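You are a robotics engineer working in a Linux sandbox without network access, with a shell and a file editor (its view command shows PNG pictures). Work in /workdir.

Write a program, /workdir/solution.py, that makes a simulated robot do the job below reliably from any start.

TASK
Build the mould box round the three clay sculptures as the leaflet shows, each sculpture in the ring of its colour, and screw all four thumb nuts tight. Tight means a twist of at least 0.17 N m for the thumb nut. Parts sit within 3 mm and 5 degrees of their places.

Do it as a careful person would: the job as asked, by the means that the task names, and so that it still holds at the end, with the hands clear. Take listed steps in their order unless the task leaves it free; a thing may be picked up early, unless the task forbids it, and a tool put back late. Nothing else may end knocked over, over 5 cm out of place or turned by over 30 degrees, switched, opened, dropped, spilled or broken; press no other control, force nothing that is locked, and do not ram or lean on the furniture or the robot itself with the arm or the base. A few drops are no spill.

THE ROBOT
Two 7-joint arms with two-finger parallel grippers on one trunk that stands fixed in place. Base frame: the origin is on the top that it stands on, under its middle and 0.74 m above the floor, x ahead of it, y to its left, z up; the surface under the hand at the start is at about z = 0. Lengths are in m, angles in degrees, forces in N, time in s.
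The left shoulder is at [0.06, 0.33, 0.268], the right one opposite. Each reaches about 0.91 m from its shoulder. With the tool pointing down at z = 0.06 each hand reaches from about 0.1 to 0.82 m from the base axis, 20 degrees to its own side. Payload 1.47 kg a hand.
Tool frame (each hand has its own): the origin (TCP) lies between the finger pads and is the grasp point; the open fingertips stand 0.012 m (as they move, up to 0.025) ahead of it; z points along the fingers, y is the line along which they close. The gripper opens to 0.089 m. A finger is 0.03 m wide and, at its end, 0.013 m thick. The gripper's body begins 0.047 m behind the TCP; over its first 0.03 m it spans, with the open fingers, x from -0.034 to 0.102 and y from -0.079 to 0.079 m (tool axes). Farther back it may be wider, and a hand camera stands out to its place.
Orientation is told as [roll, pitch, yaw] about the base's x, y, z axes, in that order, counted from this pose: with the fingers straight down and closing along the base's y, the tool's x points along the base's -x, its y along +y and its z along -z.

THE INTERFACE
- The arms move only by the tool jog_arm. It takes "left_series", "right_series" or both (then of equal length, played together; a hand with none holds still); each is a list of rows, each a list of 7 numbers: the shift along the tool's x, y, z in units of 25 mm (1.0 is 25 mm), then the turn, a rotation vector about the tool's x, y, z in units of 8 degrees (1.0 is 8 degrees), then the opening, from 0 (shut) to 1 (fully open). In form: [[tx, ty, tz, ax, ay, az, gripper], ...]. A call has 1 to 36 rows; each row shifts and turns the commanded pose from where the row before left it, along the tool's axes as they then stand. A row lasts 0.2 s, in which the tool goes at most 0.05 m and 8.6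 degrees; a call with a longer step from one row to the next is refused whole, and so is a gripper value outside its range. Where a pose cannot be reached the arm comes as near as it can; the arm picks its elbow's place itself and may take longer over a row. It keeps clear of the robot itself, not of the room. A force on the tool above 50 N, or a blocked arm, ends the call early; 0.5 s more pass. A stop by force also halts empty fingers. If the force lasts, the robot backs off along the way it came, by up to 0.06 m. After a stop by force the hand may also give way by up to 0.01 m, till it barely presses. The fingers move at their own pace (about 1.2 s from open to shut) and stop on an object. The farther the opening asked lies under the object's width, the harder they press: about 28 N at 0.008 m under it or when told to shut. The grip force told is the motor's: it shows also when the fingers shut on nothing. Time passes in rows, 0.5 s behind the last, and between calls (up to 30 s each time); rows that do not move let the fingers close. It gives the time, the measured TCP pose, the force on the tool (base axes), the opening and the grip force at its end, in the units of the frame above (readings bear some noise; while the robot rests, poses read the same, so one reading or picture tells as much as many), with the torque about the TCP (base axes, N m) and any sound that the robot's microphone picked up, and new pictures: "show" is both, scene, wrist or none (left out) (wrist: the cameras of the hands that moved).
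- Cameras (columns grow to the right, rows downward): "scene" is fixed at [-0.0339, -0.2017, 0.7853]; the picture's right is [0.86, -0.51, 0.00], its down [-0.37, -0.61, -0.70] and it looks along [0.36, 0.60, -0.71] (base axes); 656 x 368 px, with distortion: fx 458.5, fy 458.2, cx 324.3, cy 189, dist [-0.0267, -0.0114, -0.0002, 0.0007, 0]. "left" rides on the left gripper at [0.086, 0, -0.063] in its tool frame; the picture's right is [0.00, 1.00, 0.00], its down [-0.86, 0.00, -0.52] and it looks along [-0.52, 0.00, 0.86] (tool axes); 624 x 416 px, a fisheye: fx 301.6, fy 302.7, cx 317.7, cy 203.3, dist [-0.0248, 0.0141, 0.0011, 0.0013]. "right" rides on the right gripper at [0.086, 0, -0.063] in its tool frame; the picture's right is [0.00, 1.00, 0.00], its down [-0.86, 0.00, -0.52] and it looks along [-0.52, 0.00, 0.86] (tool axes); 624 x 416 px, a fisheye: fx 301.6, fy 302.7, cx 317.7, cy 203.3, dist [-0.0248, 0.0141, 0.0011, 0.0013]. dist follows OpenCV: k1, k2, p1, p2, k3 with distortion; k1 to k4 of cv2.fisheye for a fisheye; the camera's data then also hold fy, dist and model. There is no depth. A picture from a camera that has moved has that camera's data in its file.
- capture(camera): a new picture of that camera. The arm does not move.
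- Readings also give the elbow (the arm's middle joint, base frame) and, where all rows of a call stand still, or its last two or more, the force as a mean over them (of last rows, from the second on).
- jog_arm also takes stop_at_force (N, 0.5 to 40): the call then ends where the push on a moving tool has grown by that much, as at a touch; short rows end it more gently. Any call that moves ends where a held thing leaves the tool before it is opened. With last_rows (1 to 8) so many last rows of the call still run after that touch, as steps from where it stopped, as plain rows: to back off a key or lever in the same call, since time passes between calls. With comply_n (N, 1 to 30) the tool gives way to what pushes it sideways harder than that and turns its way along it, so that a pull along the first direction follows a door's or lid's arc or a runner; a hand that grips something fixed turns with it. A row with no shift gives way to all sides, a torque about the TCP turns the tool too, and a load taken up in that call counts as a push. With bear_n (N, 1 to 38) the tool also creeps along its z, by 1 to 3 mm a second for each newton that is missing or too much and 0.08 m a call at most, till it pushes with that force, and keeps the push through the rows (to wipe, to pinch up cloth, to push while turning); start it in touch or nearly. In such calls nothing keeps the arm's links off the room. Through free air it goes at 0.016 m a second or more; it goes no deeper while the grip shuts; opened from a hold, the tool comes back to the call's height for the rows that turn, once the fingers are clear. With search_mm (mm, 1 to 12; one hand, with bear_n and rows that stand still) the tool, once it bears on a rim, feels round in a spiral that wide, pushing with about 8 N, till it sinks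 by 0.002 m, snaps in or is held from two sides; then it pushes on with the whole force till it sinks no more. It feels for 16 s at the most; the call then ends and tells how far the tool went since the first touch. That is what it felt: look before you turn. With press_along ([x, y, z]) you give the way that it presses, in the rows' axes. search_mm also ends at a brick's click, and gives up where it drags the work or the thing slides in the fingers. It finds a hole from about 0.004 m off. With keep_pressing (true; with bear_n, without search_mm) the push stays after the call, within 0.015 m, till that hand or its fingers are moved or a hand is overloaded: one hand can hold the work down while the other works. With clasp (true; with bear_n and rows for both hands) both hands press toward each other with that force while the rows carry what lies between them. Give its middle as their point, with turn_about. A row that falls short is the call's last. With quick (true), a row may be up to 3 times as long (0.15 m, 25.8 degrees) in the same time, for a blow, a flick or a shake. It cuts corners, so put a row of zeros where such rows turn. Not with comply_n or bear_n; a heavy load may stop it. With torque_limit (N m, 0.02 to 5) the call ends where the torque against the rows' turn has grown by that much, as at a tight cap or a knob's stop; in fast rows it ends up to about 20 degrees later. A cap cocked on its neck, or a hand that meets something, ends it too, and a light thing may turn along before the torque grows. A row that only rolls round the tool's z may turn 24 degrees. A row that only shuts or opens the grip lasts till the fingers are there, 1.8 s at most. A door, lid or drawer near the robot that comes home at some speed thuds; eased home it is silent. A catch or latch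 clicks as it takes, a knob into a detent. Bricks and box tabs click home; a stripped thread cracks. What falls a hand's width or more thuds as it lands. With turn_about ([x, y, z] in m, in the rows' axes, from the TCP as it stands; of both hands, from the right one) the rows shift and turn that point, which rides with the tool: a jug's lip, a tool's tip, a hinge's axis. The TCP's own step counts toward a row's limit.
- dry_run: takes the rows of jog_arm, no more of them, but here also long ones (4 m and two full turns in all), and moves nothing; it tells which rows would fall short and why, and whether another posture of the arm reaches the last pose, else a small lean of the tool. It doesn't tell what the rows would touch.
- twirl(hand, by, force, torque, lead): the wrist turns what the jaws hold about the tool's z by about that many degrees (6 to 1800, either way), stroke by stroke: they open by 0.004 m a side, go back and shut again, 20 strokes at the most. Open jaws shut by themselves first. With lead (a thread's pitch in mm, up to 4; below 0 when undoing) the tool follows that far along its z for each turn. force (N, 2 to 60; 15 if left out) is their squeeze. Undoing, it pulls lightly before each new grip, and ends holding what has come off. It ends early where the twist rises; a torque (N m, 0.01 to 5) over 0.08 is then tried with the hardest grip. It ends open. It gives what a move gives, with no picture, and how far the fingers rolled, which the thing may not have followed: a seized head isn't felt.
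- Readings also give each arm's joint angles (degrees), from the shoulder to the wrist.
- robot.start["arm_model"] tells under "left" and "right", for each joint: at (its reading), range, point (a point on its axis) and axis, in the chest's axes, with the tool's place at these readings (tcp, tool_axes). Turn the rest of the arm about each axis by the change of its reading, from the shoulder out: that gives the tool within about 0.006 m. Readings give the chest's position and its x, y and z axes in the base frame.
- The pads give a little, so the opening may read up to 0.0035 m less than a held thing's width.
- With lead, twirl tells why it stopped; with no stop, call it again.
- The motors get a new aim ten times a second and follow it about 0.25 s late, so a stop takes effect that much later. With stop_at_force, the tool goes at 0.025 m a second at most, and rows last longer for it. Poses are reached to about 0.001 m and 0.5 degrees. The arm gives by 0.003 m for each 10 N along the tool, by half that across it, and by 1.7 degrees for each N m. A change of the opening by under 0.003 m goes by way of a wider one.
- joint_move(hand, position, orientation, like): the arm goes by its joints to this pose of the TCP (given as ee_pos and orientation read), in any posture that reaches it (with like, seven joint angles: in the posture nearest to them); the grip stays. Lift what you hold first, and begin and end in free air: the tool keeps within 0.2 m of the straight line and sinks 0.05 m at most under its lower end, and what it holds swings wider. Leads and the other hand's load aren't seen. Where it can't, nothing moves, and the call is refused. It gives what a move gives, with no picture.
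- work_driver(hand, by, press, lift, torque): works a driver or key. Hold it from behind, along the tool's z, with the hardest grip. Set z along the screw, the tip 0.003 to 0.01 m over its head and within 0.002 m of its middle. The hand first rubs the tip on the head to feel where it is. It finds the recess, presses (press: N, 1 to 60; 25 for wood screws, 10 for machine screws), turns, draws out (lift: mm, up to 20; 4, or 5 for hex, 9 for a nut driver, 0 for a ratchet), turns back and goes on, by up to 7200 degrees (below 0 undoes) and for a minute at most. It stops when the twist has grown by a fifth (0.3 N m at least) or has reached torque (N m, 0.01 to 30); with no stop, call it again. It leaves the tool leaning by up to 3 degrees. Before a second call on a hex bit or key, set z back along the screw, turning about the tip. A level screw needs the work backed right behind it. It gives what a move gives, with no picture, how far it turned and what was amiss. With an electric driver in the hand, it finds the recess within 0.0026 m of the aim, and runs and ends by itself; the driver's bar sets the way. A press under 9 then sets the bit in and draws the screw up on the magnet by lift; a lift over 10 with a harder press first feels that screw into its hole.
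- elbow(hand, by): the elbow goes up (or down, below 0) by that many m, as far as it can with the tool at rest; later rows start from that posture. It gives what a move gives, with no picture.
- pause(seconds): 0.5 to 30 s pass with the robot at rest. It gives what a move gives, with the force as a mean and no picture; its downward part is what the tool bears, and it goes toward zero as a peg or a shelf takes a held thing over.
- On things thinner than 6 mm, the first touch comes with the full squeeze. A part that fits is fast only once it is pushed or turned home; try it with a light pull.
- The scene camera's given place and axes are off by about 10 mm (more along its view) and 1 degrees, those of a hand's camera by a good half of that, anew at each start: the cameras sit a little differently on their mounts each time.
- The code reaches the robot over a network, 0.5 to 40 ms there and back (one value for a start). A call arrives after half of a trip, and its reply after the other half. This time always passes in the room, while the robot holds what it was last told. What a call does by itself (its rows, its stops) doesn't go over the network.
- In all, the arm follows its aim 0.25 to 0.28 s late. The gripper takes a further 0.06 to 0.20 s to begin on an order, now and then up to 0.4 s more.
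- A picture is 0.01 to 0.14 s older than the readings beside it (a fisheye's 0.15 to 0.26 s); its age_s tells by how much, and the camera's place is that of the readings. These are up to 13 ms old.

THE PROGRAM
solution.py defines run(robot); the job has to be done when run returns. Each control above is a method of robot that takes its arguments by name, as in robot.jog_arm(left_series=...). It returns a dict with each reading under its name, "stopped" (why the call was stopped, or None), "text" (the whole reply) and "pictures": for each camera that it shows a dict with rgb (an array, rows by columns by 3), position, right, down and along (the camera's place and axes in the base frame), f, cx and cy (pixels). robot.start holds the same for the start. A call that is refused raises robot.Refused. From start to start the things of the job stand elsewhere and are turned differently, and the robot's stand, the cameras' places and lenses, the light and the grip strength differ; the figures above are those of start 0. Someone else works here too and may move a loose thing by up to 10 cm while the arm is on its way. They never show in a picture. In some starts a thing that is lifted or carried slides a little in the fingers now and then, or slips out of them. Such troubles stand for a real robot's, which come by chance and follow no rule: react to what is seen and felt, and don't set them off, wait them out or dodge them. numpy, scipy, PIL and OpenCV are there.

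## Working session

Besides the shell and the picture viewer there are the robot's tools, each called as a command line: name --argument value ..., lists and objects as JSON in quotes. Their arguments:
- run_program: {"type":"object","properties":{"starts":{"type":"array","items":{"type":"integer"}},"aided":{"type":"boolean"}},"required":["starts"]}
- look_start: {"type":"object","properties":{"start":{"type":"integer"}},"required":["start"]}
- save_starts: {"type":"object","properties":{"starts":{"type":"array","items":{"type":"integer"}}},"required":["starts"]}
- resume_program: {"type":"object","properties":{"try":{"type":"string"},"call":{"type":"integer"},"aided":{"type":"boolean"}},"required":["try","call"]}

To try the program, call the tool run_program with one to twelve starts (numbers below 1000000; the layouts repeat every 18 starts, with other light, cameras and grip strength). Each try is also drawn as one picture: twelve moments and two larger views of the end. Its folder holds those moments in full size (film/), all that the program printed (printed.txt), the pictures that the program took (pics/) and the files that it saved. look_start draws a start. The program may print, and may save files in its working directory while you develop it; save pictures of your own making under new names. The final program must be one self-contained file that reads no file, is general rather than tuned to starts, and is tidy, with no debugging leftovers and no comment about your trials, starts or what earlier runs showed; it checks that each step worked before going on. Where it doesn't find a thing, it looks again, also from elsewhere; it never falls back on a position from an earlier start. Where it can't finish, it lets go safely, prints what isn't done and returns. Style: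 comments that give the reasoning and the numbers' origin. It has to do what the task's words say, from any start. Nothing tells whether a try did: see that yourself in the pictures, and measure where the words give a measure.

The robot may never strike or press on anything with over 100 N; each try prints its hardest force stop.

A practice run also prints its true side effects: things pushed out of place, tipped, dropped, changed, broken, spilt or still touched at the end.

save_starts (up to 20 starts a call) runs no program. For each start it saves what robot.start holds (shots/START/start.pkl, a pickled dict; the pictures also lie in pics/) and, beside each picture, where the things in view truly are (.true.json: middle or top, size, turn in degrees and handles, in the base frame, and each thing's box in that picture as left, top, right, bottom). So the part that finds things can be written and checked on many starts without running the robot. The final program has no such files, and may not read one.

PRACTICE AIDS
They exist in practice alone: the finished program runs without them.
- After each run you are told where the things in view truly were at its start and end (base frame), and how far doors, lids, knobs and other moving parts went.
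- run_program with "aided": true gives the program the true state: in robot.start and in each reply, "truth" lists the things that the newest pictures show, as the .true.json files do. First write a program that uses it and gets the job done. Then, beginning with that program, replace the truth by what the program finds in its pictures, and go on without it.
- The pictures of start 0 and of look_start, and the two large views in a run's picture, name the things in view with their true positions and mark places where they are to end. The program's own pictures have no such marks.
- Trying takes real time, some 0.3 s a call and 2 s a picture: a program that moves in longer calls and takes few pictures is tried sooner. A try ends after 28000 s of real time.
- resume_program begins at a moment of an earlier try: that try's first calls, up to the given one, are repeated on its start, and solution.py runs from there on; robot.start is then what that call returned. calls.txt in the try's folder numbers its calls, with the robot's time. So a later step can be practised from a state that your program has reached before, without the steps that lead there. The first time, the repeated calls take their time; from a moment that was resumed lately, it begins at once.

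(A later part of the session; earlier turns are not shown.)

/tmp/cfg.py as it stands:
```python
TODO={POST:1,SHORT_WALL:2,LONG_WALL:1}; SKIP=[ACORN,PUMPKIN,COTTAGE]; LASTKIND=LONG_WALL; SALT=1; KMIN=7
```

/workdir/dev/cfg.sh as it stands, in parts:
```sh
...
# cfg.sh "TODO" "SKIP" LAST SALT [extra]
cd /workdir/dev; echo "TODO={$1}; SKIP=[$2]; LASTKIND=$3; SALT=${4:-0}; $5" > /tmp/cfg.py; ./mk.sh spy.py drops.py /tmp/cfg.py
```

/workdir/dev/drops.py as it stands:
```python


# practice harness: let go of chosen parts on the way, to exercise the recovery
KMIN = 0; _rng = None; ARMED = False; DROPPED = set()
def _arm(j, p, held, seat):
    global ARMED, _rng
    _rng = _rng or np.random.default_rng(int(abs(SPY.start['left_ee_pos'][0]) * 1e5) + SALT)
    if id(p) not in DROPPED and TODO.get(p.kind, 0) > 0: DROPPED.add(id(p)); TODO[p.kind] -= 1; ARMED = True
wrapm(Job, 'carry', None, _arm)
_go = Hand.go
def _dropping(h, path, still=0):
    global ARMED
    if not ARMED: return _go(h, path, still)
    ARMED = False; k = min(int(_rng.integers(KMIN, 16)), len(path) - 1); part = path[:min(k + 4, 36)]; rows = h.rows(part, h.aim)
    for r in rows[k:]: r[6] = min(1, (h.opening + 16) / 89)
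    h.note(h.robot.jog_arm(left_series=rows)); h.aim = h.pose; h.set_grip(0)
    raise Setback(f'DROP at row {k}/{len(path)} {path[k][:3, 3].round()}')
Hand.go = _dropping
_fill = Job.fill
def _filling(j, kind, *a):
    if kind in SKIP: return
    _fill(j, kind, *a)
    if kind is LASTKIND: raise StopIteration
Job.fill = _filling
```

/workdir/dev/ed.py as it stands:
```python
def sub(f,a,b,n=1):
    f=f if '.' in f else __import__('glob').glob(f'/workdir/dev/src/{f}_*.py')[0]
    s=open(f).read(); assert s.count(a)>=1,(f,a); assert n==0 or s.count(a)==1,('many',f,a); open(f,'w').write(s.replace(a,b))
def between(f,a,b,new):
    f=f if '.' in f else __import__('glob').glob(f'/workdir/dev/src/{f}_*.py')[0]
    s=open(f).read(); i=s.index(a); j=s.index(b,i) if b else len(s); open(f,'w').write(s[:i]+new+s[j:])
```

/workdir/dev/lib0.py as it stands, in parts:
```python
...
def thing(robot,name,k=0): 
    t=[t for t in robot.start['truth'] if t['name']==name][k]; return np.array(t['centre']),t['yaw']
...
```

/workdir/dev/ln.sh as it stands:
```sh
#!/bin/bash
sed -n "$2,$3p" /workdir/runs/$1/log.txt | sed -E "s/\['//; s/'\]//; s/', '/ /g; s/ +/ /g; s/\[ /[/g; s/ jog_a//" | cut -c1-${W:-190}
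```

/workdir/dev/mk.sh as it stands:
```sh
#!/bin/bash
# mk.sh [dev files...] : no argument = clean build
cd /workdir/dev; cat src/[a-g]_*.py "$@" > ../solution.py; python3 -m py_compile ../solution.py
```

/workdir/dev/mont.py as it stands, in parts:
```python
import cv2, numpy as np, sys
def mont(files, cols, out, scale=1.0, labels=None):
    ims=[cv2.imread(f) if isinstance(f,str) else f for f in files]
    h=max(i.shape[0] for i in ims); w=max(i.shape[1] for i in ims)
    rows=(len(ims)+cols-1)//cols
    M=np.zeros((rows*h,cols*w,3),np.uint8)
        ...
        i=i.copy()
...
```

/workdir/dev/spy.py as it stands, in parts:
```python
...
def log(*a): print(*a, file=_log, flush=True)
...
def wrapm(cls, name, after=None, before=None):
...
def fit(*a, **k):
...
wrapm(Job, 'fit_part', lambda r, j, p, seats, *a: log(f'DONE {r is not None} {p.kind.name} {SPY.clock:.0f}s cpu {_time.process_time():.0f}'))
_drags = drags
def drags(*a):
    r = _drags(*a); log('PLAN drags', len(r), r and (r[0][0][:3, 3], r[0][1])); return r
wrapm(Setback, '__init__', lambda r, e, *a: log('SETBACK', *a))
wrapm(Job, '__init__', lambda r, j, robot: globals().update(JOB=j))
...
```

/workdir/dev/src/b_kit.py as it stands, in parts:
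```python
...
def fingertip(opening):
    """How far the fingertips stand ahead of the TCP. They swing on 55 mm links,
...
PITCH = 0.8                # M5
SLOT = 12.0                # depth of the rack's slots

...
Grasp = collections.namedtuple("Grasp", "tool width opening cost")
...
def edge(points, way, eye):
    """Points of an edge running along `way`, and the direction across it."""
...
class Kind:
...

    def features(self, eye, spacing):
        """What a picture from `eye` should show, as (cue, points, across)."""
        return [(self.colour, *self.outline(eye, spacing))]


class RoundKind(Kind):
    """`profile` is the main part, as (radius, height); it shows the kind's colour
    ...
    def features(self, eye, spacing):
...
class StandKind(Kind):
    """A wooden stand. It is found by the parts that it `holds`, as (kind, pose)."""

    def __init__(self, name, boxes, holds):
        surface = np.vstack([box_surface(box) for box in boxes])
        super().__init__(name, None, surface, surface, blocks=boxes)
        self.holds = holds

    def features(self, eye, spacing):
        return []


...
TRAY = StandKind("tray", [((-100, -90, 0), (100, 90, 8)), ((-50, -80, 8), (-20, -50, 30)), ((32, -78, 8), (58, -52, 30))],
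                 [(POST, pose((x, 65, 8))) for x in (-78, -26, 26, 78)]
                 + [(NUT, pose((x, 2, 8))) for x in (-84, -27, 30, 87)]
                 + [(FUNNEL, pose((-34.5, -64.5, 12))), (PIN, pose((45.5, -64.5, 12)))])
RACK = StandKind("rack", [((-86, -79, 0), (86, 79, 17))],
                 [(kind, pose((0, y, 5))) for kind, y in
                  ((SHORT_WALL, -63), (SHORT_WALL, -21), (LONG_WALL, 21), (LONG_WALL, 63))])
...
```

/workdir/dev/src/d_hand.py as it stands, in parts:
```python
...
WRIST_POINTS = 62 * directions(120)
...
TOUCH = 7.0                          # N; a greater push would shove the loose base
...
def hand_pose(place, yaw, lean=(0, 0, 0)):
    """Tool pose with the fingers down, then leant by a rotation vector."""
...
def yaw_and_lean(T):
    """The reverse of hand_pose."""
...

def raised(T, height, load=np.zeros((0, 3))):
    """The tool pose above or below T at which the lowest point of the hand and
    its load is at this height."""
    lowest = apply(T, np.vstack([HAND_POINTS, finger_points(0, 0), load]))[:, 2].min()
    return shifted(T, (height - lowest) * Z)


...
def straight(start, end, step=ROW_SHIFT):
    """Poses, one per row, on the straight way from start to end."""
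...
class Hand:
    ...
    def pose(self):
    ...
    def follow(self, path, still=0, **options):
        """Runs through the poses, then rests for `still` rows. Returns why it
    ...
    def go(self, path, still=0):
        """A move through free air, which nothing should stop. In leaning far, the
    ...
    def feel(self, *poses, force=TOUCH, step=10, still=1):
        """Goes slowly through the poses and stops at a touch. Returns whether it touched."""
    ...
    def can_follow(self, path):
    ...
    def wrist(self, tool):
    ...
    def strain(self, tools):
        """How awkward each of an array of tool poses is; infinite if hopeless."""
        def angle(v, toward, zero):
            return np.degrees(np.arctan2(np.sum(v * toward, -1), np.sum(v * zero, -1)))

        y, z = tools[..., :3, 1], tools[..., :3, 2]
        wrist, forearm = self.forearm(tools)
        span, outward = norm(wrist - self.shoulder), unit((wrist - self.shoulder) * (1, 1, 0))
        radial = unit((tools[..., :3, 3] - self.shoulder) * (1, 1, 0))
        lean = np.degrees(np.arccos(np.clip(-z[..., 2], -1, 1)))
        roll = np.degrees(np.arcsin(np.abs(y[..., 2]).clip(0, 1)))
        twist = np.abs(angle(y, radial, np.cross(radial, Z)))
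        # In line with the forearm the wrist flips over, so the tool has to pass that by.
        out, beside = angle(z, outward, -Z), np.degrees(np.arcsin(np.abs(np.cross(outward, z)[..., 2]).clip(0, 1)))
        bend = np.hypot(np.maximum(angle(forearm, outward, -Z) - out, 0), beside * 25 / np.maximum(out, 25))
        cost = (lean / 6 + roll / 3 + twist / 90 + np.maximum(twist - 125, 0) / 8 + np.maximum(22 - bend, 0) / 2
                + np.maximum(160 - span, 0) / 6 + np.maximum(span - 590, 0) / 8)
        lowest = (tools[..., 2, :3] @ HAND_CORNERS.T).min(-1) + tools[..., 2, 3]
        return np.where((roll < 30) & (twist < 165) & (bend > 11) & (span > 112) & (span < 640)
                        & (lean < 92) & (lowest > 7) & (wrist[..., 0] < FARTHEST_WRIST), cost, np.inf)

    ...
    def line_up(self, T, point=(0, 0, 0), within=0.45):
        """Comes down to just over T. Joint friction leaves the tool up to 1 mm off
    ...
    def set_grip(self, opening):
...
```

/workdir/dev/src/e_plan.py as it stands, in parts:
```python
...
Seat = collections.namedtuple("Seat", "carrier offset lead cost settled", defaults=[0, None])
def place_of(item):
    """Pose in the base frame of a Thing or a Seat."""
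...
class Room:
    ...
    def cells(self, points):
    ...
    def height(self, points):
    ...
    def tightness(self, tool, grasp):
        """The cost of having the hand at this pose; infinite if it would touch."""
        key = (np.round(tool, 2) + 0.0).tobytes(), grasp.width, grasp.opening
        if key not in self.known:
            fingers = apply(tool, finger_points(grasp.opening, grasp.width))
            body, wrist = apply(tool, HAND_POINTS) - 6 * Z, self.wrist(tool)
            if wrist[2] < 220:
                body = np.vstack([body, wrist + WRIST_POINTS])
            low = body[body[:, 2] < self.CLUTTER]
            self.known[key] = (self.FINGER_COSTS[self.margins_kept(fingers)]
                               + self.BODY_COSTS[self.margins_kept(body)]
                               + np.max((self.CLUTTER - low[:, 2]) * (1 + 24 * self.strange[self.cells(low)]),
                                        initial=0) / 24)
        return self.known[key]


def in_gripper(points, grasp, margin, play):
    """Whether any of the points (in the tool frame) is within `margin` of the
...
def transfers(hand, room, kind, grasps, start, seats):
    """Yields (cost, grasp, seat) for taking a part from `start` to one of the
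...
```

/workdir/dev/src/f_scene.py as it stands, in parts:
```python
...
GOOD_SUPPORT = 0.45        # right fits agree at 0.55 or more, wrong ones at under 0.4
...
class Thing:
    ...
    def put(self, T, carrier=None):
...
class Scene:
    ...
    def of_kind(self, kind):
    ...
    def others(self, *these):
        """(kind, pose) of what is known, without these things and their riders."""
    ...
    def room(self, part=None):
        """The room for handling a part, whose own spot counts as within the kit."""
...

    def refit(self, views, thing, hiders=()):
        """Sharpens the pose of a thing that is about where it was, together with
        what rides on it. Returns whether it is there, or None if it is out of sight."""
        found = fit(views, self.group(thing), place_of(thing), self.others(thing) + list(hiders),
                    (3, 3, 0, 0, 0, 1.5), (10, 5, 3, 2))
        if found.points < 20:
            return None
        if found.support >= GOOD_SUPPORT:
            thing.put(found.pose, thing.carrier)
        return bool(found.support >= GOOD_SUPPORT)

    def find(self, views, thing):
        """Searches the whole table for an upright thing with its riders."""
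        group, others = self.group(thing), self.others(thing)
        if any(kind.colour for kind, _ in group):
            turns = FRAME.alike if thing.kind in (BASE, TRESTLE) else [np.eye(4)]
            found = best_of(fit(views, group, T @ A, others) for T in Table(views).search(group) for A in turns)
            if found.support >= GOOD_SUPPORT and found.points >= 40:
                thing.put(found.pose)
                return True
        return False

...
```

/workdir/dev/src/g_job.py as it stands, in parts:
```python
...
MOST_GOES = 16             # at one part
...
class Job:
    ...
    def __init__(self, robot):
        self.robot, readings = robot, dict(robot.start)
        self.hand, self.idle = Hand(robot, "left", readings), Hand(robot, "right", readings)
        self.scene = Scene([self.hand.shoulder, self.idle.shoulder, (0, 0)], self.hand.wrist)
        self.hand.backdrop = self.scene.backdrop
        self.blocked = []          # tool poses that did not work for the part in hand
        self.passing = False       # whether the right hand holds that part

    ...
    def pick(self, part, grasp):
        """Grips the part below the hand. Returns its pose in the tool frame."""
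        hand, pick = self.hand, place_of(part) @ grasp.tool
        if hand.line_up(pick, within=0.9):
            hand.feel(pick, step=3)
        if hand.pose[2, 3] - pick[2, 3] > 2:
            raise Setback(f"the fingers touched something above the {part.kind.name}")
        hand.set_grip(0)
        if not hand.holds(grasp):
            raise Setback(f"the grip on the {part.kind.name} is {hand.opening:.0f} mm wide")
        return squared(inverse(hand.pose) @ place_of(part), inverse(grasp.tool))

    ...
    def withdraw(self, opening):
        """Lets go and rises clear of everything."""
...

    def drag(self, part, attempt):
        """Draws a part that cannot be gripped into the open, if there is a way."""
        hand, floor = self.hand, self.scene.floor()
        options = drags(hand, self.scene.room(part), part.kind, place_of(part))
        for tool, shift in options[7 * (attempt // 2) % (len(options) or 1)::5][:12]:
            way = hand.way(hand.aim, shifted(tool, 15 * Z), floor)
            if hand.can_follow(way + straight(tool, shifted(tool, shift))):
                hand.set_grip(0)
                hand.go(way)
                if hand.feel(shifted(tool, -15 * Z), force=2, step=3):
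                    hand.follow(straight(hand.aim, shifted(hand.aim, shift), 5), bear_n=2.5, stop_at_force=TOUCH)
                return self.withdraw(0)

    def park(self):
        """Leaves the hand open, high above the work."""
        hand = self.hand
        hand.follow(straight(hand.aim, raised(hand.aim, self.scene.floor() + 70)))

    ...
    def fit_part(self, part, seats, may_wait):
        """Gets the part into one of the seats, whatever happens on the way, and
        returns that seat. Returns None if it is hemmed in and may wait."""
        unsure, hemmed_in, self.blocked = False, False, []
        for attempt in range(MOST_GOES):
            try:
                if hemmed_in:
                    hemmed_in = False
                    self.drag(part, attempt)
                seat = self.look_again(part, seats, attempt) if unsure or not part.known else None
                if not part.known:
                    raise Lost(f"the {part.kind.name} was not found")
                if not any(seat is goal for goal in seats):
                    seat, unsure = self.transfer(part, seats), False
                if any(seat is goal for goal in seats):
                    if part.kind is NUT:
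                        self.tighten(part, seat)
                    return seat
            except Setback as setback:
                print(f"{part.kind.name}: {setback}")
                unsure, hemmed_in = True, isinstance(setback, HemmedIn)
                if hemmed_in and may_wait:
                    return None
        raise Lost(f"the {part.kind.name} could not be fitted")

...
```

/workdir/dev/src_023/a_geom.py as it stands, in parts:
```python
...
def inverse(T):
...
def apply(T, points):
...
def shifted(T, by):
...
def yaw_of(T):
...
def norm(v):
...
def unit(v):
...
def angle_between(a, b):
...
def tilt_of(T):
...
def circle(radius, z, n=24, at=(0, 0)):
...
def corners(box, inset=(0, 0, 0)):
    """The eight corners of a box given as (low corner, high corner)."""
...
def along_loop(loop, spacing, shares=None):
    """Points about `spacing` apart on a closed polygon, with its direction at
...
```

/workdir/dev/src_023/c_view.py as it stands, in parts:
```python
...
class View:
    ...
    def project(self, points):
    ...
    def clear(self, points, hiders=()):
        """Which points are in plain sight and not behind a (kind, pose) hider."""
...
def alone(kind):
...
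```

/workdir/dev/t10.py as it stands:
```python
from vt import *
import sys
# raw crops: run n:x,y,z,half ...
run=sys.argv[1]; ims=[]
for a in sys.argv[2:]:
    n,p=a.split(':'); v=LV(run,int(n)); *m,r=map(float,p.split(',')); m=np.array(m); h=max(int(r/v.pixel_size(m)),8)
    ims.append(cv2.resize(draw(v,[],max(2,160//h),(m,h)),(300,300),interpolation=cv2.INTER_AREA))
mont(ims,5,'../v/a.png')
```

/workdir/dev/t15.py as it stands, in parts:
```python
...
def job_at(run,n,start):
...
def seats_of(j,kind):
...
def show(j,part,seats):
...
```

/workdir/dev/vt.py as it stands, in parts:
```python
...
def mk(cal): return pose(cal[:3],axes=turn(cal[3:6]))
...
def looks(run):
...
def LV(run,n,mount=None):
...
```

```bash
cd /workdir/dev; ./ln.sh 024_start0 562 590 | cut -c1-170; python3 - <<'EOF'
from vt import *
run='024_start0'; L=looks(run); ns=sorted(L); print([n for n in ns if 330<n<420])
EOF
```

```text
refit True 0.84/138 cottage [207.4 282.3 27.5] yaw 2.6 tilt 0.0 | err [-0.6 0.3 -0.5] yaw -103.0 tilt 0
confirm False 0.00/70 off [0. 0. 0.] short wall [261.1 362.9 54. ] yaw -2.3 tilt 0.0 | err [-5.9 -156.1 0. ] yaw 178.0 tilt 0
confirm False 0.00/87 off [0. 0. 0.] short wall [110.4 709.4 45. ] yaw -118.6 tilt 0.0 | err [-35.6 19.4 22. ] yaw -118.0 tilt 90
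confirm False 0.14/85 off [-0.4 0.5 1.8] short wall [147.3 689.3 45. ] yaw -118.6 tilt 0.0 | err [1.3 -0.7 22. ] yaw -118.0 tilt 90
HUNT False 0.13/212 0.11/231 0.12/235 0.11/215 [([0.267, 0.519, 0.054], 0), ([0.146, 0.69, 0.023], 90)]
 #402 645s L23 p[132.7 702.8 158. ] o[0. 0. 135.5] F[-0.4 0.2 0. ] T-0.01 w88.7 
 #403 capture
 #405 648s L14 p[133.2 676.3 157.8] o[-0.3 0.1 -144.5] F[-0. -0.1 -0.2] T-0.01 w88.7 
 #406 capture
 #408 652s L14 p[157.7 671.9 157.4] o[0. 0.1 -64.4] F[0.1 -0.2 -0.2] T-0.03 w88.7 
 #409 capture
 #411 655s L14 p[168.9 694. 157.8] o[0.2 -0.2 15.6] F[0. -0.1 -0.2] T0.0 w88.7 
 #412 capture
refit True 0.82/2445 base [264.2 441. 57. ] yaw -92.3 tilt 0.0 | err [0.2 0. 0. ] yaw -92.0 tilt 0
refit True 0.82/549 tray [370.4 206.7 15. ] yaw -98.7 tilt 0.0
refit True 0.46/1147 rack [165.2 679.5 8.5] yaw -118.4 tilt 0.0
refit True 0.87/1375 trestle [427.6 682.4 7. ] yaw -106.1 tilt 0.0
refit True 1.00/96 acorn [167.9 142.1 19.1] yaw 5.5 tilt 0.0 | err [-0.1 0.1 0.1] yaw -71.0 tilt 0
refit True 0.49/153 pumpkin [102.2 194.1 16.7] yaw -0.5 tilt 0.0 | err [0.2 0.1 -0.3] yaw -81.0 tilt 0
refit True 0.86/200 cottage [207.3 282.4 27.5] yaw 2.7 tilt 0.0 | err [-0.7 0.4 -0.5] yaw -103.0 tilt 0
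confirm False 0.00/118 off [0. 0. 0.] short wall [261.1 363.1 54. ] yaw -2.3 tilt 0.0 | err [-5.9 -155.9 0. ] yaw 178.0 tilt 0
confirm False 0.07/455 off [0.1 -0.3 -0.1] short wall [109.8 709.5 45. ] yaw -118.4 tilt 0.0 | err [-36.2 19.5 22. ] yaw -118.0 tilt 90
confirm False 0.11/507 off [-0.2 1.2 0.1] short wall [146.7 689.5 45. ] yaw -118.4 tilt 0.0 | err [0.7 -0.5 22. ] yaw -118.0 tilt 90
HUNT True 0.11/119 0.11/95 0.11/126 0.09/123 short wall [146.1 690.2 23.4] yaw -118.3 tilt 92.1 | err [0.1 0.2 0.4] yaw -118.0 tilt 90
SETBACK no way was found to grip the short wall
PLAN drags 668 (array([102.12, 662.19, 51.12]), array([-77.94, -45. , 0. ]))
 #414 674s L1 p[169.2 695. 157.6] o[0.2 -0.2 15.6] F[0.1 0. -0.1] T0.01 w0.0 
 #415 681s L30 p[101.8 664.2 67.6] o[0. -0.2 149.6] F[1. 0.1 0. ] T0.01 w0.0 
 #416 683s L11 stop_a=2 p[101.9 663.5 49.4] o[-0.1 -0.2 149.7] F[-0.4 -0.7 2. ] T0.03 w0.0 STOP row 8 : force 
[333, 353, 374, 377, 388, 391, 394, 397, 400, 403, 406, 409, 412]
```

```bash
cd /workdir/dev; python3 t10.py 024_start0 403:150,690,25,110 406:150,690,25,110 409:150,690,25,110 412:150,690,25,110; ./ln.sh 024_start0 590 596; ./ln.sh 024_start0 683 687; ./ln.sh 024_start0 463 548 | grep -E "stop_a|held|R[0-9]|refit|INS" | cut -c1-150
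```

```text
 #416 683s L11 stop_a=2 p[101.9 663.5 49.4] o[-0.1 -0.2 149.7] F[-0.4 -0.7 2. ] T0.03 w0.0 STOP row 8 : force 
 #417 684s L19 bear_n=2.5 stop_a=7.0 p[93.8 661. 49.1] o[-0.2 -0.2 149.8] F[0.6 -0.8 -0.1] T-0.04 w0.0 STOP row 4 : force 
 #418 685s L1 p[94.1 661.2 49.3] o[-0.2 -0.2 149.7] F[0. -0.4 0.1] T0.06 w0.0 
 #419 686s L4 p[93.9 656.5 153.8] o[-0.5 -0.3 149.7] F[-0.1 -0.8 -0.1] T-0.01 w0.0 
 #421 690s L15 p[287.9 653.1 276.7] o[-0.1 0.2 -125. ] F[0. -0.1 -0.1] T0.0 w88.7 
 #422 capture
 #424 693s L12 p[454.3 362.5 273.5] o[-0.3 0. -174.9] F[0.2 -0.5 0. ] T0.0 w88.7 
 #480 789s L19 p[156.1 722.6 120.4] o[0.2 0.4 -118. ] F[0.4 0.3 -0.2] T0.0 w88.4 
 #481 capture
refit True 0.94/171 short wall [141.1 693.7 22.9] yaw -118.0 tilt 90.3 | err [0.1 -0.3 -0.1] yaw -118.0 tilt 90
 #482 791s L10 stop_a=7.0 p[155.6 722.8 95.8] o[0.3 0.4 -118. ] F[-0.8 1.9 0.7] T-0.03 w88.4 STOP row 5 : force 
SETBACK the fingers touched something above the short wall
refit True 0.64/190 short wall [100.6 666.2 27.4] yaw -125.6 tilt 88.9 | err [-0.4 -0.8 -0.6] yaw -125.0 tilt 90
 #323 531s L10 stop_a=7.0 p[80.2 638.8 49.6] o[-0.8 7. -125.7] F[0.9 0.9 -0.1] T-0.02 w88.5 
 #324 532s L3 stop_a=7.0 p[82.1 639.4 46.9] o[-0.8 7. -125.7] F[0.8 0. -0.6] T0.01 w88.5 
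 #325 533s L3 stop_a=7.0 p[81.5 638.5 40.6] o[-0.8 7. -125.7] F[0.2 -0.6 0.4] T0.0 w88.5 
held 0.97/193 1.00/194 1.00/194 1.00/194 1.00/194 moved [1.1 -0.2 0.3] [-0.1 -0.1 -0.3] short wall [299.2 157.2 165.7] yaw 90.4 tilt 90.1 | err [-0.8 
 #335 550s R4 p[400. -432.5 341.4] o[6.4 24.5 -146.6] F[-0.2 1. -0.4] T0.04 w25.0 
 #337 552s R3 p[430.9 -317.4 332.2] o[-12.5 41.2 -161.2] F[-0.5 1.5 -0.5] T-0.02 w25.0 
 #339 554s R4 p[415.3 -170.1 323.2] o[-53.4 38.2 173.8] F[-0.9 -0.3 0.8] T-0.04 w25.0 
 #341 556s R4 p[360.7 -56.9 315.2] o[-78.2 17.3 171.2] F[0.4 -0.2 0. ] T0.04 w25.0 
 #343 558s R5 p[301.2 65.1 311.3] o[-90.2 0.2 -179.7] F[0.7 -1. -0.1] T-0.04 w25.0 
 #345 562s R7 stop_a=4 p[301.4 112.2 310. ] o[-90.2 0.2 -179.8] F[0.1 0.3 0.1] T-0.01 w25.0 
 #346 563s R1 p[301.8 112.2 311.4] o[-90.1 -0.6 -179.9] F[-0.1 0.4 1.7] T-0.02 w5.3 
 #349 569s R15 p[300.5 111.4 310.3] o[81.4 -89.8 8.5] F[0.4 1. -0.5] T0.03 w5.0 
refit True 0.51/175 short wall [300.5 157.1 313.4] yaw 89.9 tilt 0.1 | err [-0.5 -0.9 0.4] yaw 90.0 tilt 0
 #354 574s L5 stop_a=7.0 p[299.4 158.6 365. ] o[0.1 0. 89.7] F[-0.4 0.3 0.4] T-0.01 w20.8 
 #355 575s L3 stop_a=7.0 p[300. 156.9 362.8] o[0.1 0. 89.7] F[0.1 -0.8 0.1] T0.0 w20.8 
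 #356 576s L4 stop_a=7.0 p[301.8 156.6 357.4] o[0. 0. 89.7] F[-0.1 0.6 -0.4] T-0.01 w20.8 
 #358 578s R1 p[301.2 111.5 310.5] o[65. -89.8 24.8] F[0.6 0.3 -0.1] T0.01 w24.9 
 #359 581s R9 p[301.4 11.7 309.1] o[65.3 -89.8 24.4] F[0.3 0.1 0.5] T0.0 w24.9 
 #361 583s R5 p[373.9 -75.4 313.5] o[-67.1 -50.7 146.1] F[-0.2 1.1 0.3] T-0.03 w24.9 
 #363 586s R5 p[422.3 -186. 322.2] o[-59.4 -10.1 140.9] F[0. -0.3 0. ] T-0.05 w24.9 
 #365 588s R5 p[431. -315.7 328.1] o[-37.4 22.1 153.7] F[0. -0.2 0.5] T0.0 w24.9 
 #367 590s R5 p[389.2 -452. 339.7] o[-1.4 22.2 -168.6] F[-0.4 0.3 -0.5] T0.01 w24.9 
 #369 593s R5 p[293.5 -563.7 349.4] o[-0.2 -0.1 -134.9] F[0.1 0.1 0.1] T0.01 w24.9 
 #371 595s L2 stop_a=14.0 p[302.6 156.9 377. ] o[0.1 0. 89.7] F[-1. -0.3 -0.1] T-0.01 w4.6 
refit True 0.90/1292 base [264.1 440.4 57. ] yaw -92.2 tilt 0.0 | err [0.1 -0.6 0. ] yaw -92.0 tilt 0
held 0.71/91 0.71/91 0.73/91 0.73/91 0.71/91 moved [-0.6 0.2 -0.1] [-0. -0.1 0.1] short wall [265.5 518.8 189. ] yaw 177.7 tilt 0.1 | err [0.5 -0.2 1.
 #378 606s L7 stop_a=7.0 p[267.9 517.4 191.3] o[0. 0.1 177.8] F[0.2 -0.5 -0.4] T0.01 w4.6 
 #379 607s L3 stop_a=7.0 p[268. 517.6 186.8] o[0. 0.1 177.8] F[-0.3 -0.9 -0.5] T0.02 w4.6 
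 #380 608s L3 stop_a=7.0 p[267.8 519. 182.2] o[0. 0. 177.8] F[0.1 0.1 -0.3] T0.02 w4.6 
 #381 609s L3 stop_a=7.0 p[268. 518.9 181.2] o[0. 0.1 177.8] F[-0.3 0. -0.4] T0.0 w4.6 
 #382 612s L9 stop_a=4 p[268. 519.8 172.2] o[0.1 0.1 177.8] F[-0.1 -1.5 -0.1] T0.02 w4.6 
 #383 616s L10 stop_a=7.0 p[267.6 519.5 98.3] o[0.2 0.1 178. ] F[0.9 -0.3 -0.1] T0.03 w4.6 STOP row 9 : force 
INSERTED short wall True [-0.1 0.9 0.6]
refit True 0.82/1485 base [264.2 440.4 57. ] yaw -92.1 tilt 0.0 | err [0.2 -0.6 0. ] yaw -92.0 tilt 0
```

View /workdir/v/a.png

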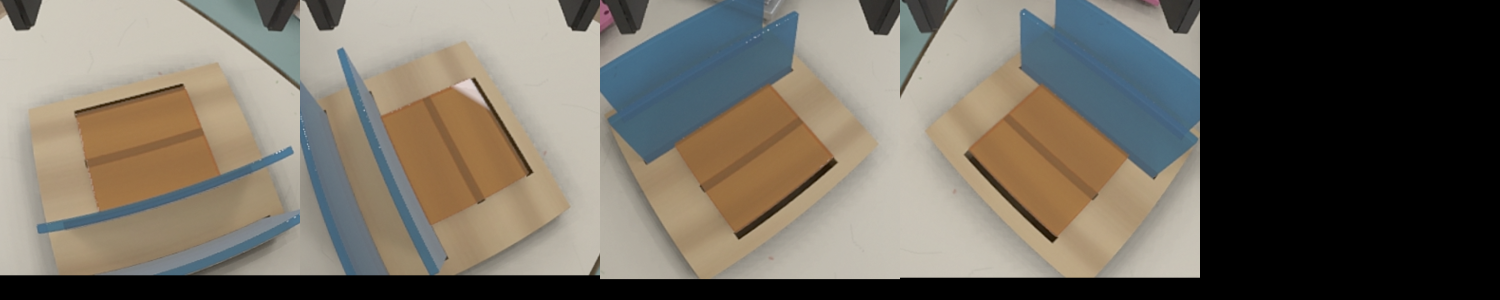

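```bash
cd /workdir/dev; grep -nE "PLAN drags|bear_n=2.5|stop_a=2 |^HUNT True.*err \[ ?-?[01]\.[0-9]* +-?[01]\." ../runs/024_start0/log.txt | sed -n '8,60p' | sed -E "s/HUNT True \[[^]]*\]/HUNT/; s/ +/ /g; s/array//g" | cut -c1-150; grep -n "^417\|^ *417\|#417" ../runs/024_start0/calls.txt | cut -c1-600
```

```text
590: #416 683s jog_a L11 stop_a=2 p[101.9 663.5 49.4] o[ -0.1 -0.2 149.7] F[-0.4 -0.7 2. ] T0.03 w0.0 STOP row 8 : force 
591: #417 684s jog_a L19 bear_n=2.5 stop_a=7.0 p[ 93.8 661. 49.1] o[ -0.2 -0.2 149.8] F[ 0.6 -0.8 -0.1] T-0.04 w0.0 STOP row 4 : force 
630:HUNT short wall [148.9 694.8 23.7] yaw 61.4 tilt 91.8 | err [-0.1 -0.2 0.7] yaw -119.0 tilt 90
632:PLAN drags 569 (([127.12, 682.89, 51.03]), ([-77.94, -45. , 0. ]))
635: #444 737s jog_a L11 stop_a=2 p[161.5 698.6 49.3] o[ 0.1 0.2 -30. ] F[-0.1 0.4 0.6] T0.0 w0.0 STOP row 7 : force 
636: #445 739s jog_a L19 bear_n=2.5 stop_a=7.0 p[134.3 683.3 49.2] o[ -0.1 0.1 -29.9] F[-0.3 -1.2 2.2] T-0.01 w0.0 STOP row 8 : force 
676:HUNT short wall [140.9 693.7 22.9] yaw -118.0 tilt 90.3 | err [-0.1 -0.3 -0.1] yaw -118.0 tilt 90
729:HUNT short wall [140.8 693.2 21.7] yaw -118.3 tilt 91.1 | err [-0.2 -0.8 -1.3] yaw -118.0 tilt 90
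750:HUNT short wall [141. 693.6 22.2] yaw -118.0 tilt 90.4 | err [ 0. -0.4 -0.8] yaw -118.0 tilt 90
824:HUNT short wall [141.1 693.4 22.6] yaw -117.9 tilt 90.2 | err [ 0.1 -0.6 -0.4] yaw -118.0 tilt 90
844:HUNT short wall [141. 693.5 22.7] yaw -117.9 tilt 90.4 | err [ 0. -0.5 -0.3] yaw -118.0 tilt 90
848:PLAN drags 731 (([ 97.21, 665.23, 49.78]), ([-77.94, -45. , 0. ]))
851: #585 990s jog_a L11 stop_a=2 p[122.2 707.2 49.3] o[ 0.1 0.3 150.4] F[-0.1 0.8 -0.8] T-0.01 w0.0 STOP row 7 : force 
852: #586 991s jog_a L19 bear_n=2.5 stop_a=7.0 p[115.3 703.6 49.3] o[ 0. 0.3 150.3] F[ 0. -0.4 0.8] T0.01 w0.0 STOP row 4 : force 
872:HUNT short wall [140. 693.5 23.8] yaw -118.1 tilt 89.4 | err [ 1. -0.5 0.8] yaw -117.0 tilt 90
893:HUNT short wall [138.8 694. 22.8] yaw 62.6 tilt 89.9 | err [-0.2 0. -0.2] yaw -117.0 tilt 90
940:HUNT short wall [139.6 693.7 22.5] yaw -117.6 tilt 90.3 | err [-0.4 -0.3 -0.5] yaw -118.0 tilt 90
989:HUNT short wall [139.6 693.7 22.5] yaw -117.6 tilt 89.9 | err [-0.4 -0.3 -0.5] yaw -118.0 tilt 90
991:PLAN drags 827 (([ 95.99, 665.17, 49.33]), ([-77.94, -45. , 0. ]))
995: #674 1151s jog_a L12 stop_a=2 p[ 94.5 665.3 49.1] o[ 0.4 -0.1 120.1] F[ 0.2 -0.5 0.8] T-0.01 w0.2 STOP row 7 : force 
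996: #675 1154s jog_a L19 bear_n=2.5 stop_a=7.0 p[ 54.6 642.4 44.2] o[ 0.1 -0.1 120.1] F[-0.1 1. 1.2] T0.0 w0.2 STOP row 12 : force 
1036:HUNT short wall [139.4 693.1 22.5] yaw -118.4 tilt 90.4 | err [ 0.4 -0.9 -0.5] yaw -118.0 tilt 90
1056:HUNT short wall [139.2 693.5 22.8] yaw 61.7 tilt 90.1 | err [ 0.2 -0.5 -0.2] yaw -118.0 tilt 90
1058:PLAN drags 816 (([115.65, 688.04, 49.6 ]), ([-86.93, -23.29, 0. ]))
1061: #714 1230s jog_a L11 stop_a=2 p[151.8 711.7 49.2] o[ 0.1 -0.2 150.2] F[0. 0.3 0.2] T-0.01 w0.0 STOP row 7 : force 
1062: #715 1234s jog_a L19 bear_n=2.5 stop_a=7.0 p[ 64. 689. 48.1] o[ 0.1 -0.2 150.2] F[-0.8 -0.6 -0.2] T0.0 w0.0 
1101:HUNT short wall [134.6 695.7 22.7] yaw -118.7 tilt 90.5 | err [-0.4 -0.3 -0.3] yaw -119.0 tilt 90
1103:PLAN drags 1044 (([ 86.21, 670.31, 49.28]), ([-77.94, -45. , 0. ]))
1106: #742 1286s jog_a L11 stop_a=2 p[122.3 672.5 49.2] o[ -0.1 -0.1 -30.3] F[-0.2 0. 0.6] T-0.03 w0.0 STOP row 7 : force 
1107: #743 1290s jog_a L19 bear_n=2.5 stop_a=7.0 p[ 89.5 617.6 43.9] o[ 0.2 -0.1 -30.2] F[ 0.8 -0.4 -0.4] T0.01 w0.0 STOP row 16 : force 
1147:HUNT short wall [136.3 698.6 22.3] yaw -119.8 tilt 89.7 | err [ 0.3 -0.4 -0.7] yaw -120.0 tilt 90
1149:PLAN drags 1016 (([ 87.35, 674.14, 49.49]), ([-77.94, -45. , 0. ]))
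1152: #770 1342s jog_a L11 stop_a=2 p[122.1 702.6 49.1] o[ -0.1 -0.1 150.2] F[-0.6 -0.2 0.9] T0.01 w0.0 STOP row 7 : force 
1153: #771 1343s jog_a L19 bear_n=2.5 stop_a=7.0 p[107. 698.1 49.3] o[ 0. 0. 150.2] F[-0.7 -0.6 1.5] T-0.01 w0.0 STOP row 5 : force 
1193:HUNT short wall [135.9 700.8 22.7] yaw -119.9 tilt 90.5 | err [-0.1 -0.2 -0.3] yaw -120.0 tilt 90
1213:HUNT short wall [135.9 700.9 22.7] yaw -119.9 tilt 90.2 | err [-0.1 -0.1 -0.3] yaw -120.0 tilt 90
1215:PLAN drags 1000 (([ 91.12, 674.11, 49.7 ]), ([-77.94, -45. , 0. ]))
1218: #810 1410s jog_a L11 stop_a=2 p[145.8 692.7 49.3] o[ -0.2 0. 149.7] F[ 0. -0.2 1.2] T-0.01 w0.0 STOP row 7 : force 
1219: #811 1411s jog_a L19 bear_n=2.5 stop_a=7.0 p[137.7 687.9 49.6] o[ -0.5 0.1 149.5] F[0.3 0.5 0.4] T-0.02 w0.0 STOP row 4 : force 
1259:HUNT short wall [135. 701.4 23. ] yaw -119.7 tilt 91.4 | err [ 0. -0.6 -0. ] yaw -120.0 tilt 90
1279:HUNT short wall [134.9 701.5 22.8] yaw -119.7 tilt 90.6 | err [-0.1 -0.5 -0.2] yaw -120.0 tilt 90
1281:PLAN drags 987 (([ 90.25, 674.58, 49.84]), ([-77.94, -45. , 0. ]))
1284: #850 1479s jog_a L11 stop_a=2 p[ 99.6 707.4 49.4] o[ 0.1 -0.1 179.9] F[ 0.6 -0.3 1.1] T0.03 w0.0 STOP row 7 : force 
1285: #851 1480s jog_a L19 bear_n=2.5 stop_a=7.0 p[ 88.8 702.2 49.3] o[ 0.2 -0.1 179.9] F[ 0.1 -0.2 1.8] T0.0 w0.0 STOP row 4 : force 
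1325:HUNT short wall [135.3 704. 22.5] yaw -119.2 tilt 91.2 | err [ 0.3 0. -0.5] yaw -119.0 tilt 90
1345:HUNT short wall [135.1 704.3 22.6] yaw -119.1 tilt 90.2 | err [ 0.1 0.3 -0.4] yaw -119.0 tilt 90
1347:PLAN drags 1011 (([ 90.68, 676.9 , 49.55]), ([-77.94, -45. , 0. ]))
1350: #890 1547s jog_a L11 stop_a=2 p[104.2 672.1 49.2] o[ -0.2 0. 119.9] F[ 0.4 -0.3 0.1] T-0.01 w0.0 STOP row 7 : force 
1351: #891 1550s jog_a L18 bear_n=2.5 stop_a=7.0 p[ 61. 628.7 44.1] o[ -0.7 -0.3 119.9] F[-0.5 0.5 0.1] T-0.02 w0.0 STOP row 14 : force 
1391:HUNT short wall [132.2 701.5 22.4] yaw -119.8 tilt 91.0 | err [ 0.2 -0.5 -0.6] yaw -120.0 tilt 90
1393:PLAN drags 1018 (([ 87.55, 674.62, 49.97]), ([-77.94, -45. , 0. ]))
1396: #918 1600s jog_a L11 stop_a=2 p[104.7 714.8 49.3] o[ 0.2 -0.1 179.9] F[-0.6 -0.1 0.8] T0.0 w0.0 STOP row 7 : force 
1397: #919 1602s jog_a L9 bear_n=2.5 stop_a=7.0 p[ 62. 725.9 46.7] o[ 0.2 -0.1 179.9] F[-0.2 -0.7 1.1] T-0.01 w0.0 
417:417 684.2 s jog_arm
```

```bash
cd /workdir/dev; cat > t19.py <<'EOF'
from vt import *
import sys
from scipy.optimize import least_squares
def measure(run,ns,kind,dims):
    vs=[LV(run,n) for n in ns]; T=[T for k,T in vs[0].things if k is kind][0]; hid=[(k,P) for k,P in vs[0].things if k is not kind and k.colour]
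    def pts(x,n=20):
        a,b,h=x[:3]; s=np.linspace(-.9,.9,n); P=[];O=[]
        for sg in (-1,1):
            P+=[(sg*a,t*b,h) for t in s]+[(t*a,sg*b,h) for t in s]; O+=[(sg,0,0)]*n+[(0,sg,0)]*n
        W=T@pose((x[3],x[4],0),x[5]); return apply(W,P),np.array(O)@W[:3,:3].T
    x=np.array([*dims,0,0,0.])
    for reach in (12,8,5,3,2):
        obs=[]
        P,O=pts(x)
        for v in vs:
            far=np.sum(O*(v.eye-P),1)<0; c=v.clear(P,hid)&far; i=np.flatnonzero(c)
            if len(i)==0: continue
            uv,ac,f=v.measure('step',P[i],O[i],reach); obs.append((v,i[f],uv[f],ac[f]))
        r=least_squares(lambda x:np.concatenate([np.sum((v.project(pts(x)[0][i])-uv)*ac,1) for v,i,uv,ac in obs]),x,loss='cauchy',f_scale=reach/4); x=r.x
    print(kind.name,x.round(1),np.median(abs(r.fun)).round(2),len(r.fun))
    return vs,x,pts
L=looks('024_start0'); ns=sorted(L)
vs,x,pts=measure('024_start0',[n for n in ns if 390<n<413],RACK,(88,84,20))
ims=[]
for v in vs[-4:]:
    im=cv2.resize(v.rgb[...,::-1].astype(np.uint8),None,fx=2,fy=2); P,_=pts(x)
    for p in v.project(P): cv2.circle(im,tuple(((p+.5)*2-.5).round().astype(int)),2,(0,0,255),-1)
    c=(v.project(P.mean(0))*2).astype(int); ims.append(np.pad(im,((250,250),(250,250),(0,0)))[c[1]:c[1]+500,c[0]:c[0]+500][::2,::2].copy())
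mont(ims,4,'../v/a.png')
for run,a,b in (('021_start0',1,40),('016_start3',1,40),('016_start6',1,40)):
    ns=sorted(looks(run)); 
    try: measure(run,ns[7:40],RACK,(88,84,20))
    except Exception as e: print(e)
measure('024_start0',[n for n in sorted(L) if 40<n<200],TRAY,(100,90,8))
EOF
python3 t19.py
```

```text
rack [84.7 78.1 20.3  0.3 -0.6  0.1] 0.2 267
rack [84.8 78.2 19.9  0.  -0.3 -0.1] 0.24 436
list index out of range
list index out of range
tray [100.5  89.8   7.9  -0.2   0.1   0.1] 0.44 464
```

View /workdir/v/a.png

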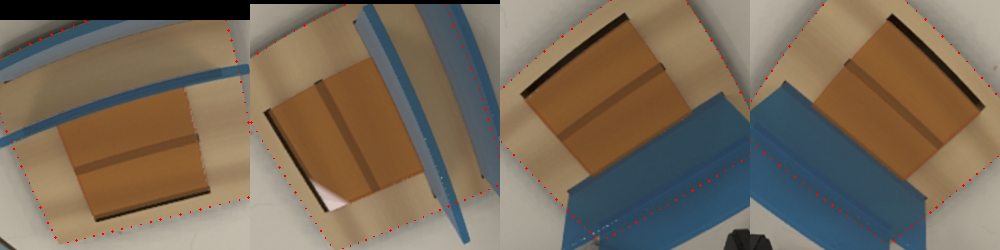

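```bash
cd /workdir/dev; cat > e7.py <<'EOF'
from ed import *
sub('b','SLOT = 12.0 ','SLOT = 15.0 ')
sub('b','[((-86, -79, 0), (86, 79, 17))]','[((-84.8, -78.2, 0), (84.8, 78.2, 20))]')
sub('b','''    """A wooden stand. It is found by the parts that it `holds`, as (kind, pose)."""
''','''    """A wooden stand. It is found by the parts that it `holds`, as (kind, pose),
    and followed by the far edges of its first box."""
''')
sub('b','''    def features(self, eye, spacing):
        return []
''','''    def features(self, eye, spacing):
        top = corners(self.blocks[0])[[1, 5, 7, 3]]
        on, way = along_loop(top, spacing)
        far = np.sum(np.cross(way, Z) * (eye - on), axis=1) < 0
        return [("step", *edge(on[far], way[far], eye))]
''')
between('f','''    def refit(self, views''','''    def find(self''','''    def refit(self, views, thing, hiders=()):
        """Sharpens the pose of a thing that is about where it was, with the help of what
        rides on it or else without. Returns whether it is there, or None if out of sight."""
        group, hiders = self.group(thing), self.others(thing) + list(hiders)
        riders = [(kind, place_of(thing) @ offset) for kind, offset in group[1:]]
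        for group, hiders in [(group, hiders), (group[:1], hiders + riders)][:len(group)]:
            found = fit(views, group, place_of(thing), hiders, (3, 3, 0, 0, 0, 1.5), (10, 5, 3, 2))
            if found.points >= 20 and found.support >= GOOD_SUPPORT:
                thing.put(found.pose, thing.carrier)
                return True
        return None if found.points < 20 else False

''')
sub('d','''def raised(T, height''','''def run_up(T):
    """The shift from a grasp to where the fingers begin to slide onto the part. The hand
    comes straight down, but if its pads are not upright it must go the last bit along them."""
    return 30 * unit(Z - T[2, 1] * T[:3, 1]) * (abs(T[2, 1]) > 0.1)


def raised(T, height''')
sub('d','(roll < 30)','(roll < 60)')
sub('e','''            if wrist[2] < 220:
                body = np.vstack([body, wrist + WRIST_POINTS])
''','''            if wrist[2] < 220:
                body = np.vstack([body, wrist + WRIST_POINTS])
            if run_up(tool).any():
                fingers, body = (np.vstack([points, points + run_up(tool)]) for points in (fingers, body))
''')
sub('g','''        if hand.line_up(pick, within=0.9):
            hand.feel(pick, step=3)
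''','''        if hand.line_up(shifted(pick, run_up(pick)), within=0.9):
            hand.feel(pick, step=3)
''')
between('e','def drags(',None,'''def shoves(hand, room, kind, T):
    """Ways of getting a part that lies at T into the open with the shut fingertips, the
    best first, as (tool pose, shift, whether they bear on its top or push it from behind)."""
    points, shut, found = apply(T, kind.surface[::3]), Grasp(None, 0, 0, 0), []
    middle, tips = points.mean(0), circle(20, 0, 12)
    crowding = cv2.GaussianBlur(np.clip(room.grown[3], 60 * room.strange, 90), (0, 0), 30 / room.CELL)

    def snags(shift):
        return max(np.mean(points[:, 2] + 2 < room.height(points + share * shift)) for share in np.linspace(0, 1, 12))

    def merit(shift):
        there = shifted(T, shift)
        grip = next(transfers(hand, room, kind, kind.grasps, there, [Seat(None, shifted(there, 200 * Z), 0)]), [60])
        return min(grip[0], 60) + crowding[room.cells(points + shift)].mean() / 2 + norm(shift) / 20

    def starts(shift):
        """Where the fingertips may begin. A push is surer than friction on the top."""
        way = unit(shift)
        along, beside = (points - middle) @ way, (points - middle) @ np.cross(Z, way)
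        for side in range(-30, 31, 10):
            band = np.abs(beside - side) < 10
            if band.any():
                spot = middle + (along[band].min() - 20) * way + side * np.cross(Z, way)
                low = max(room.height(spot + share * shift + 0.75 * tips).max() for share in np.linspace(0, 1, 8)) + 2
                face = points[band & (along < along[band].min() + 6), 2]
                if face.max() > low + 2:
                    yield (*spot[:2], max(low, face.min())), abs(side) / 3, False
        for spot in points[::len(points) // 24]:
            top = points[norm((points - spot)[:, :2]) < 13, 2].max()
            if top > points[:, 2].max() - 30:
                yield (*spot[:2], top), 12 + abs(np.cross(way, spot - middle)[2]) / 3, True

    # Its own axes are among the ways, as it may lie along the edge of something.
    ways = [*circle(1, 0), *(sign * unit(axis * (1, 1, 0)) for axis in T[:3, :3].T for sign in (1, -1) if abs(axis[2]) < 0.7)]
    shifts = [length * way for way in ways for length in (35, 70, 105) if snags(length * way) < snags(0 * Z) + 0.01]
    for rank, shift in sorted(((merit(shift), shift) for shift in shifts), key=lambda pair: pair[0])[:20]:
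        options = []
        for (spot, cost, on_top), yaw in itertools.product(starts(shift), range(0, 360, 90)):
            tool = hand_pose(spot + fingertip(0) * Z, np.degrees(np.arctan2(shift[1], shift[0])) + yaw)
            cost += rank + hand.strain(tool) + max(
                room.tightness(shifted(tool, share * shift), shut) for share in (0, 0.33, 0.67, 1))
            if np.isfinite(cost) and not in_gripper(apply(inverse(tool), points - 2 * Z), shut, 3, 0):
                options.append((cost, tool, shift + 5 * unit(shift), on_top))
        found += sorted(options, key=lambda option: option[0])[:2]
    return [option[1:] for option in sorted(found, key=lambda option: option[0])]
''')
between('g','''    def drag(self, part, attempt):''','''    def park(self):''','''    def shove(self, part):
        """Moves a part that cannot be gripped toward the open, in a way not tried before."""
        hand, floor = self.hand, self.scene.floor()
        for tool, shift, on_top in shoves(hand, self.scene.room(part), part.kind, place_of(part)):
            if any(top == on_top and angle_between(shift, other) < 20 and norm(tool[:3, 3] - at) < 30
                   for at, other, top in self.shoved):
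                continue
            way = hand.way(hand.aim, raised(tool, 95), floor)
            if hand.can_follow(way + [tool] + straight(tool, shifted(tool, shift))):
                break
        else:
            self.shoved.clear()
            return
        self.shoved.append((tool[:3, 3], shift, on_top))
        hand.set_grip(0)
        hand.go(way)
        try:
            touched = not hand.line_up(tool, within=0.9) or hand.feel(shifted(tool, -15 * on_top * Z), force=2, step=3)
            if touched and on_top:
                hand.follow(straight(hand.aim, shifted(hand.aim, shift), 5), bear_n=2.5, stop_at_force=TOUCH)
            elif not touched:
                hand.feel(shifted(tool, shift), step=5)
        finally:
            self.withdraw(0)

''')
sub('g','self.drag(part, attempt)','self.shove(part)')
sub('g','''        self.passing = False       #''','''        self.shoved = []           # ways in which it has been shoved
        self.passing = False       #''')
sub('g','unsure, hemmed_in, self.blocked = False, False, []','unsure, hemmed_in, self.blocked, self.shoved = False, False, [], []')
between('spy.py','_drags = drags','wrapm(Setback','''_shoves = shoves
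def shoves(*a):
    t = _time.process_time(); r = _shoves(*a); log('PLAN shoves', len(r), sum(x[2] for x in r), r and (r[0][0][:3, 3].round(), r[0][1].round(), r[0][2]), round(_time.process_time() - t)); return r
''')
EOF
python3 e7.py && ./mk.sh && cat > t20.py <<'EOF'
from t15 import *
run,n,kind=sys.argv[1],int(sys.argv[2]),globals()[sys.argv[3]]
j=job_at(run,n,int(run.split('start')[1])); part=j.scene.of_kind(kind)[int(sys.argv[4])]; T=place_of(part); print(apply(T,kind.middle),yaw_of(T),tilt_of(T))
show(j,part,seats_of(j,kind))
t=time.time(); r=shoves(j.hand,j.scene.room(part),kind,T); print(len(r),time.time()-t)
for tool,shift,top in r[:8]: print(tool[:3,3].round(),yaw_and_lean(tool)[0].round(),shift.round(),top)
vs=[LV(run,m) for m in sorted(looks(run)) if m<n][-4:]
for th in (j.scene.rack,j.scene.tray,j.scene.trestle,j.scene.base):
    f=fit(vs,alone(th.kind),place_of(th),j.scene.others(th)+[(k,place_of(th)@o) for k,o in j.scene.group(th)[1:]],(3,3,0,0,0,1.5),(10,5,3,2)); print(th.kind.name,f.support,f.points,f.pose[:3,3]-place_of(th)[:3,3], j.scene.refit(vs,th))
EOF
python3 t20.py 024_start0 422 SHORT_WALL 1;  python3 t20.py 024_start0 422 SHORT_WALL 0
```

```text
[146.08 690.19  23.44] -118.32824104126766 92.10012414920246
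no way was found to grip the short wall 0.1
40 3.9882359504699707
[170. 752.  46.] -30.0 [-55. -95.   0.] False
[170. 752.  46.] 150.0 [-55. -95.   0.] False
[168. 755.  46.] -45.0 [-78. -78.   0.] False
[121. 702.  52.] 150.0 [-65.  37.   0.] True
[168. 755.  46.] 135.0 [-78. -78.   0.] False
[128. 704.  52.] 150.0 [-65.  37.   0.] True
[102. 662.  51.] -150.0 [-95. -55.   0.] True
[121. 702.  52.] 152.0 [-66.  36.   0.] True
rack 0.9861111111111112 588 [-0.05  0.18  0.  ] True
tray 0.05 20 [ 2.76 -0.18  0.  ] True
trestle 0.9722222222222222 36 [-0.05  1.79  0.  ] True
base 0.8769574944071589 447 [-0.1  -0.02  0.  ] True
[267.02 517.83  54.  ] 177.73740602839672 0.00011459665254114654
short wall 1.0 goal w 5 [ 279.   42.   97. -224.    0.    0.    0.] [ 280.   42.   97. -225.    0.    0.    0.] 0.1
40 3.0243637561798096
[266. 515. 118.] -120.0 [55. 95.  0.] True
[266. 515. 118.] -120.0 [37. 65.  0.] True
[266. 515. 118.] 150.0 [55. 95.  0.] True
[266. 515. 118.] -105.0 [19. 72.  0.] True
[266. 515. 118.] 150.0 [37. 65.  0.] True
[266. 515. 118.] 165.0 [19. 72.  0.] True
[266. 515. 118.] -105.0 [ 28. 106.   0.] True
[266. 515. 118.] -135.0 [78. 78.  0.] True
rack 0.9861111111111112 588 [-0.05  0.18  0.  ] True
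tray 0.05 20 [ 2.76 -0.18  0.  ] True
trestle 0.9722222222222222 36 [-0.05  1.79  0.  ] True
base 0.8769574944071589 447 [-0.1  -0.02  0.  ] True
```

```bash
cd /workdir/dev; cat > rs.sh <<'EOF'
#!/bin/bash
# rs.sh run call "TODO" "SKIP" LAST SALT [extra]
cd /workdir/dev; python3 res.py $1 $2; echo "TODO={$3}; SKIP=[$4]; LASTKIND=$5; SALT=${6:-0}; MOST_GOES=7; $7" > /tmp/cfg.py; ./mk.sh spy.py drops.py /tmp/cfg.py /tmp/state.py
EOF
sed -i 's/SALT=${4:-0}; $5/SALT=${4:-0}; MOST_GOES=7; $5/' cfg.sh; ./rs.sh 024_start0 412 "LONG_WALL:2" "ACORN,PUMPKIN,COTTAGE" LONG_WALL 1 "KMIN=2"
```

```text
(no output)
```

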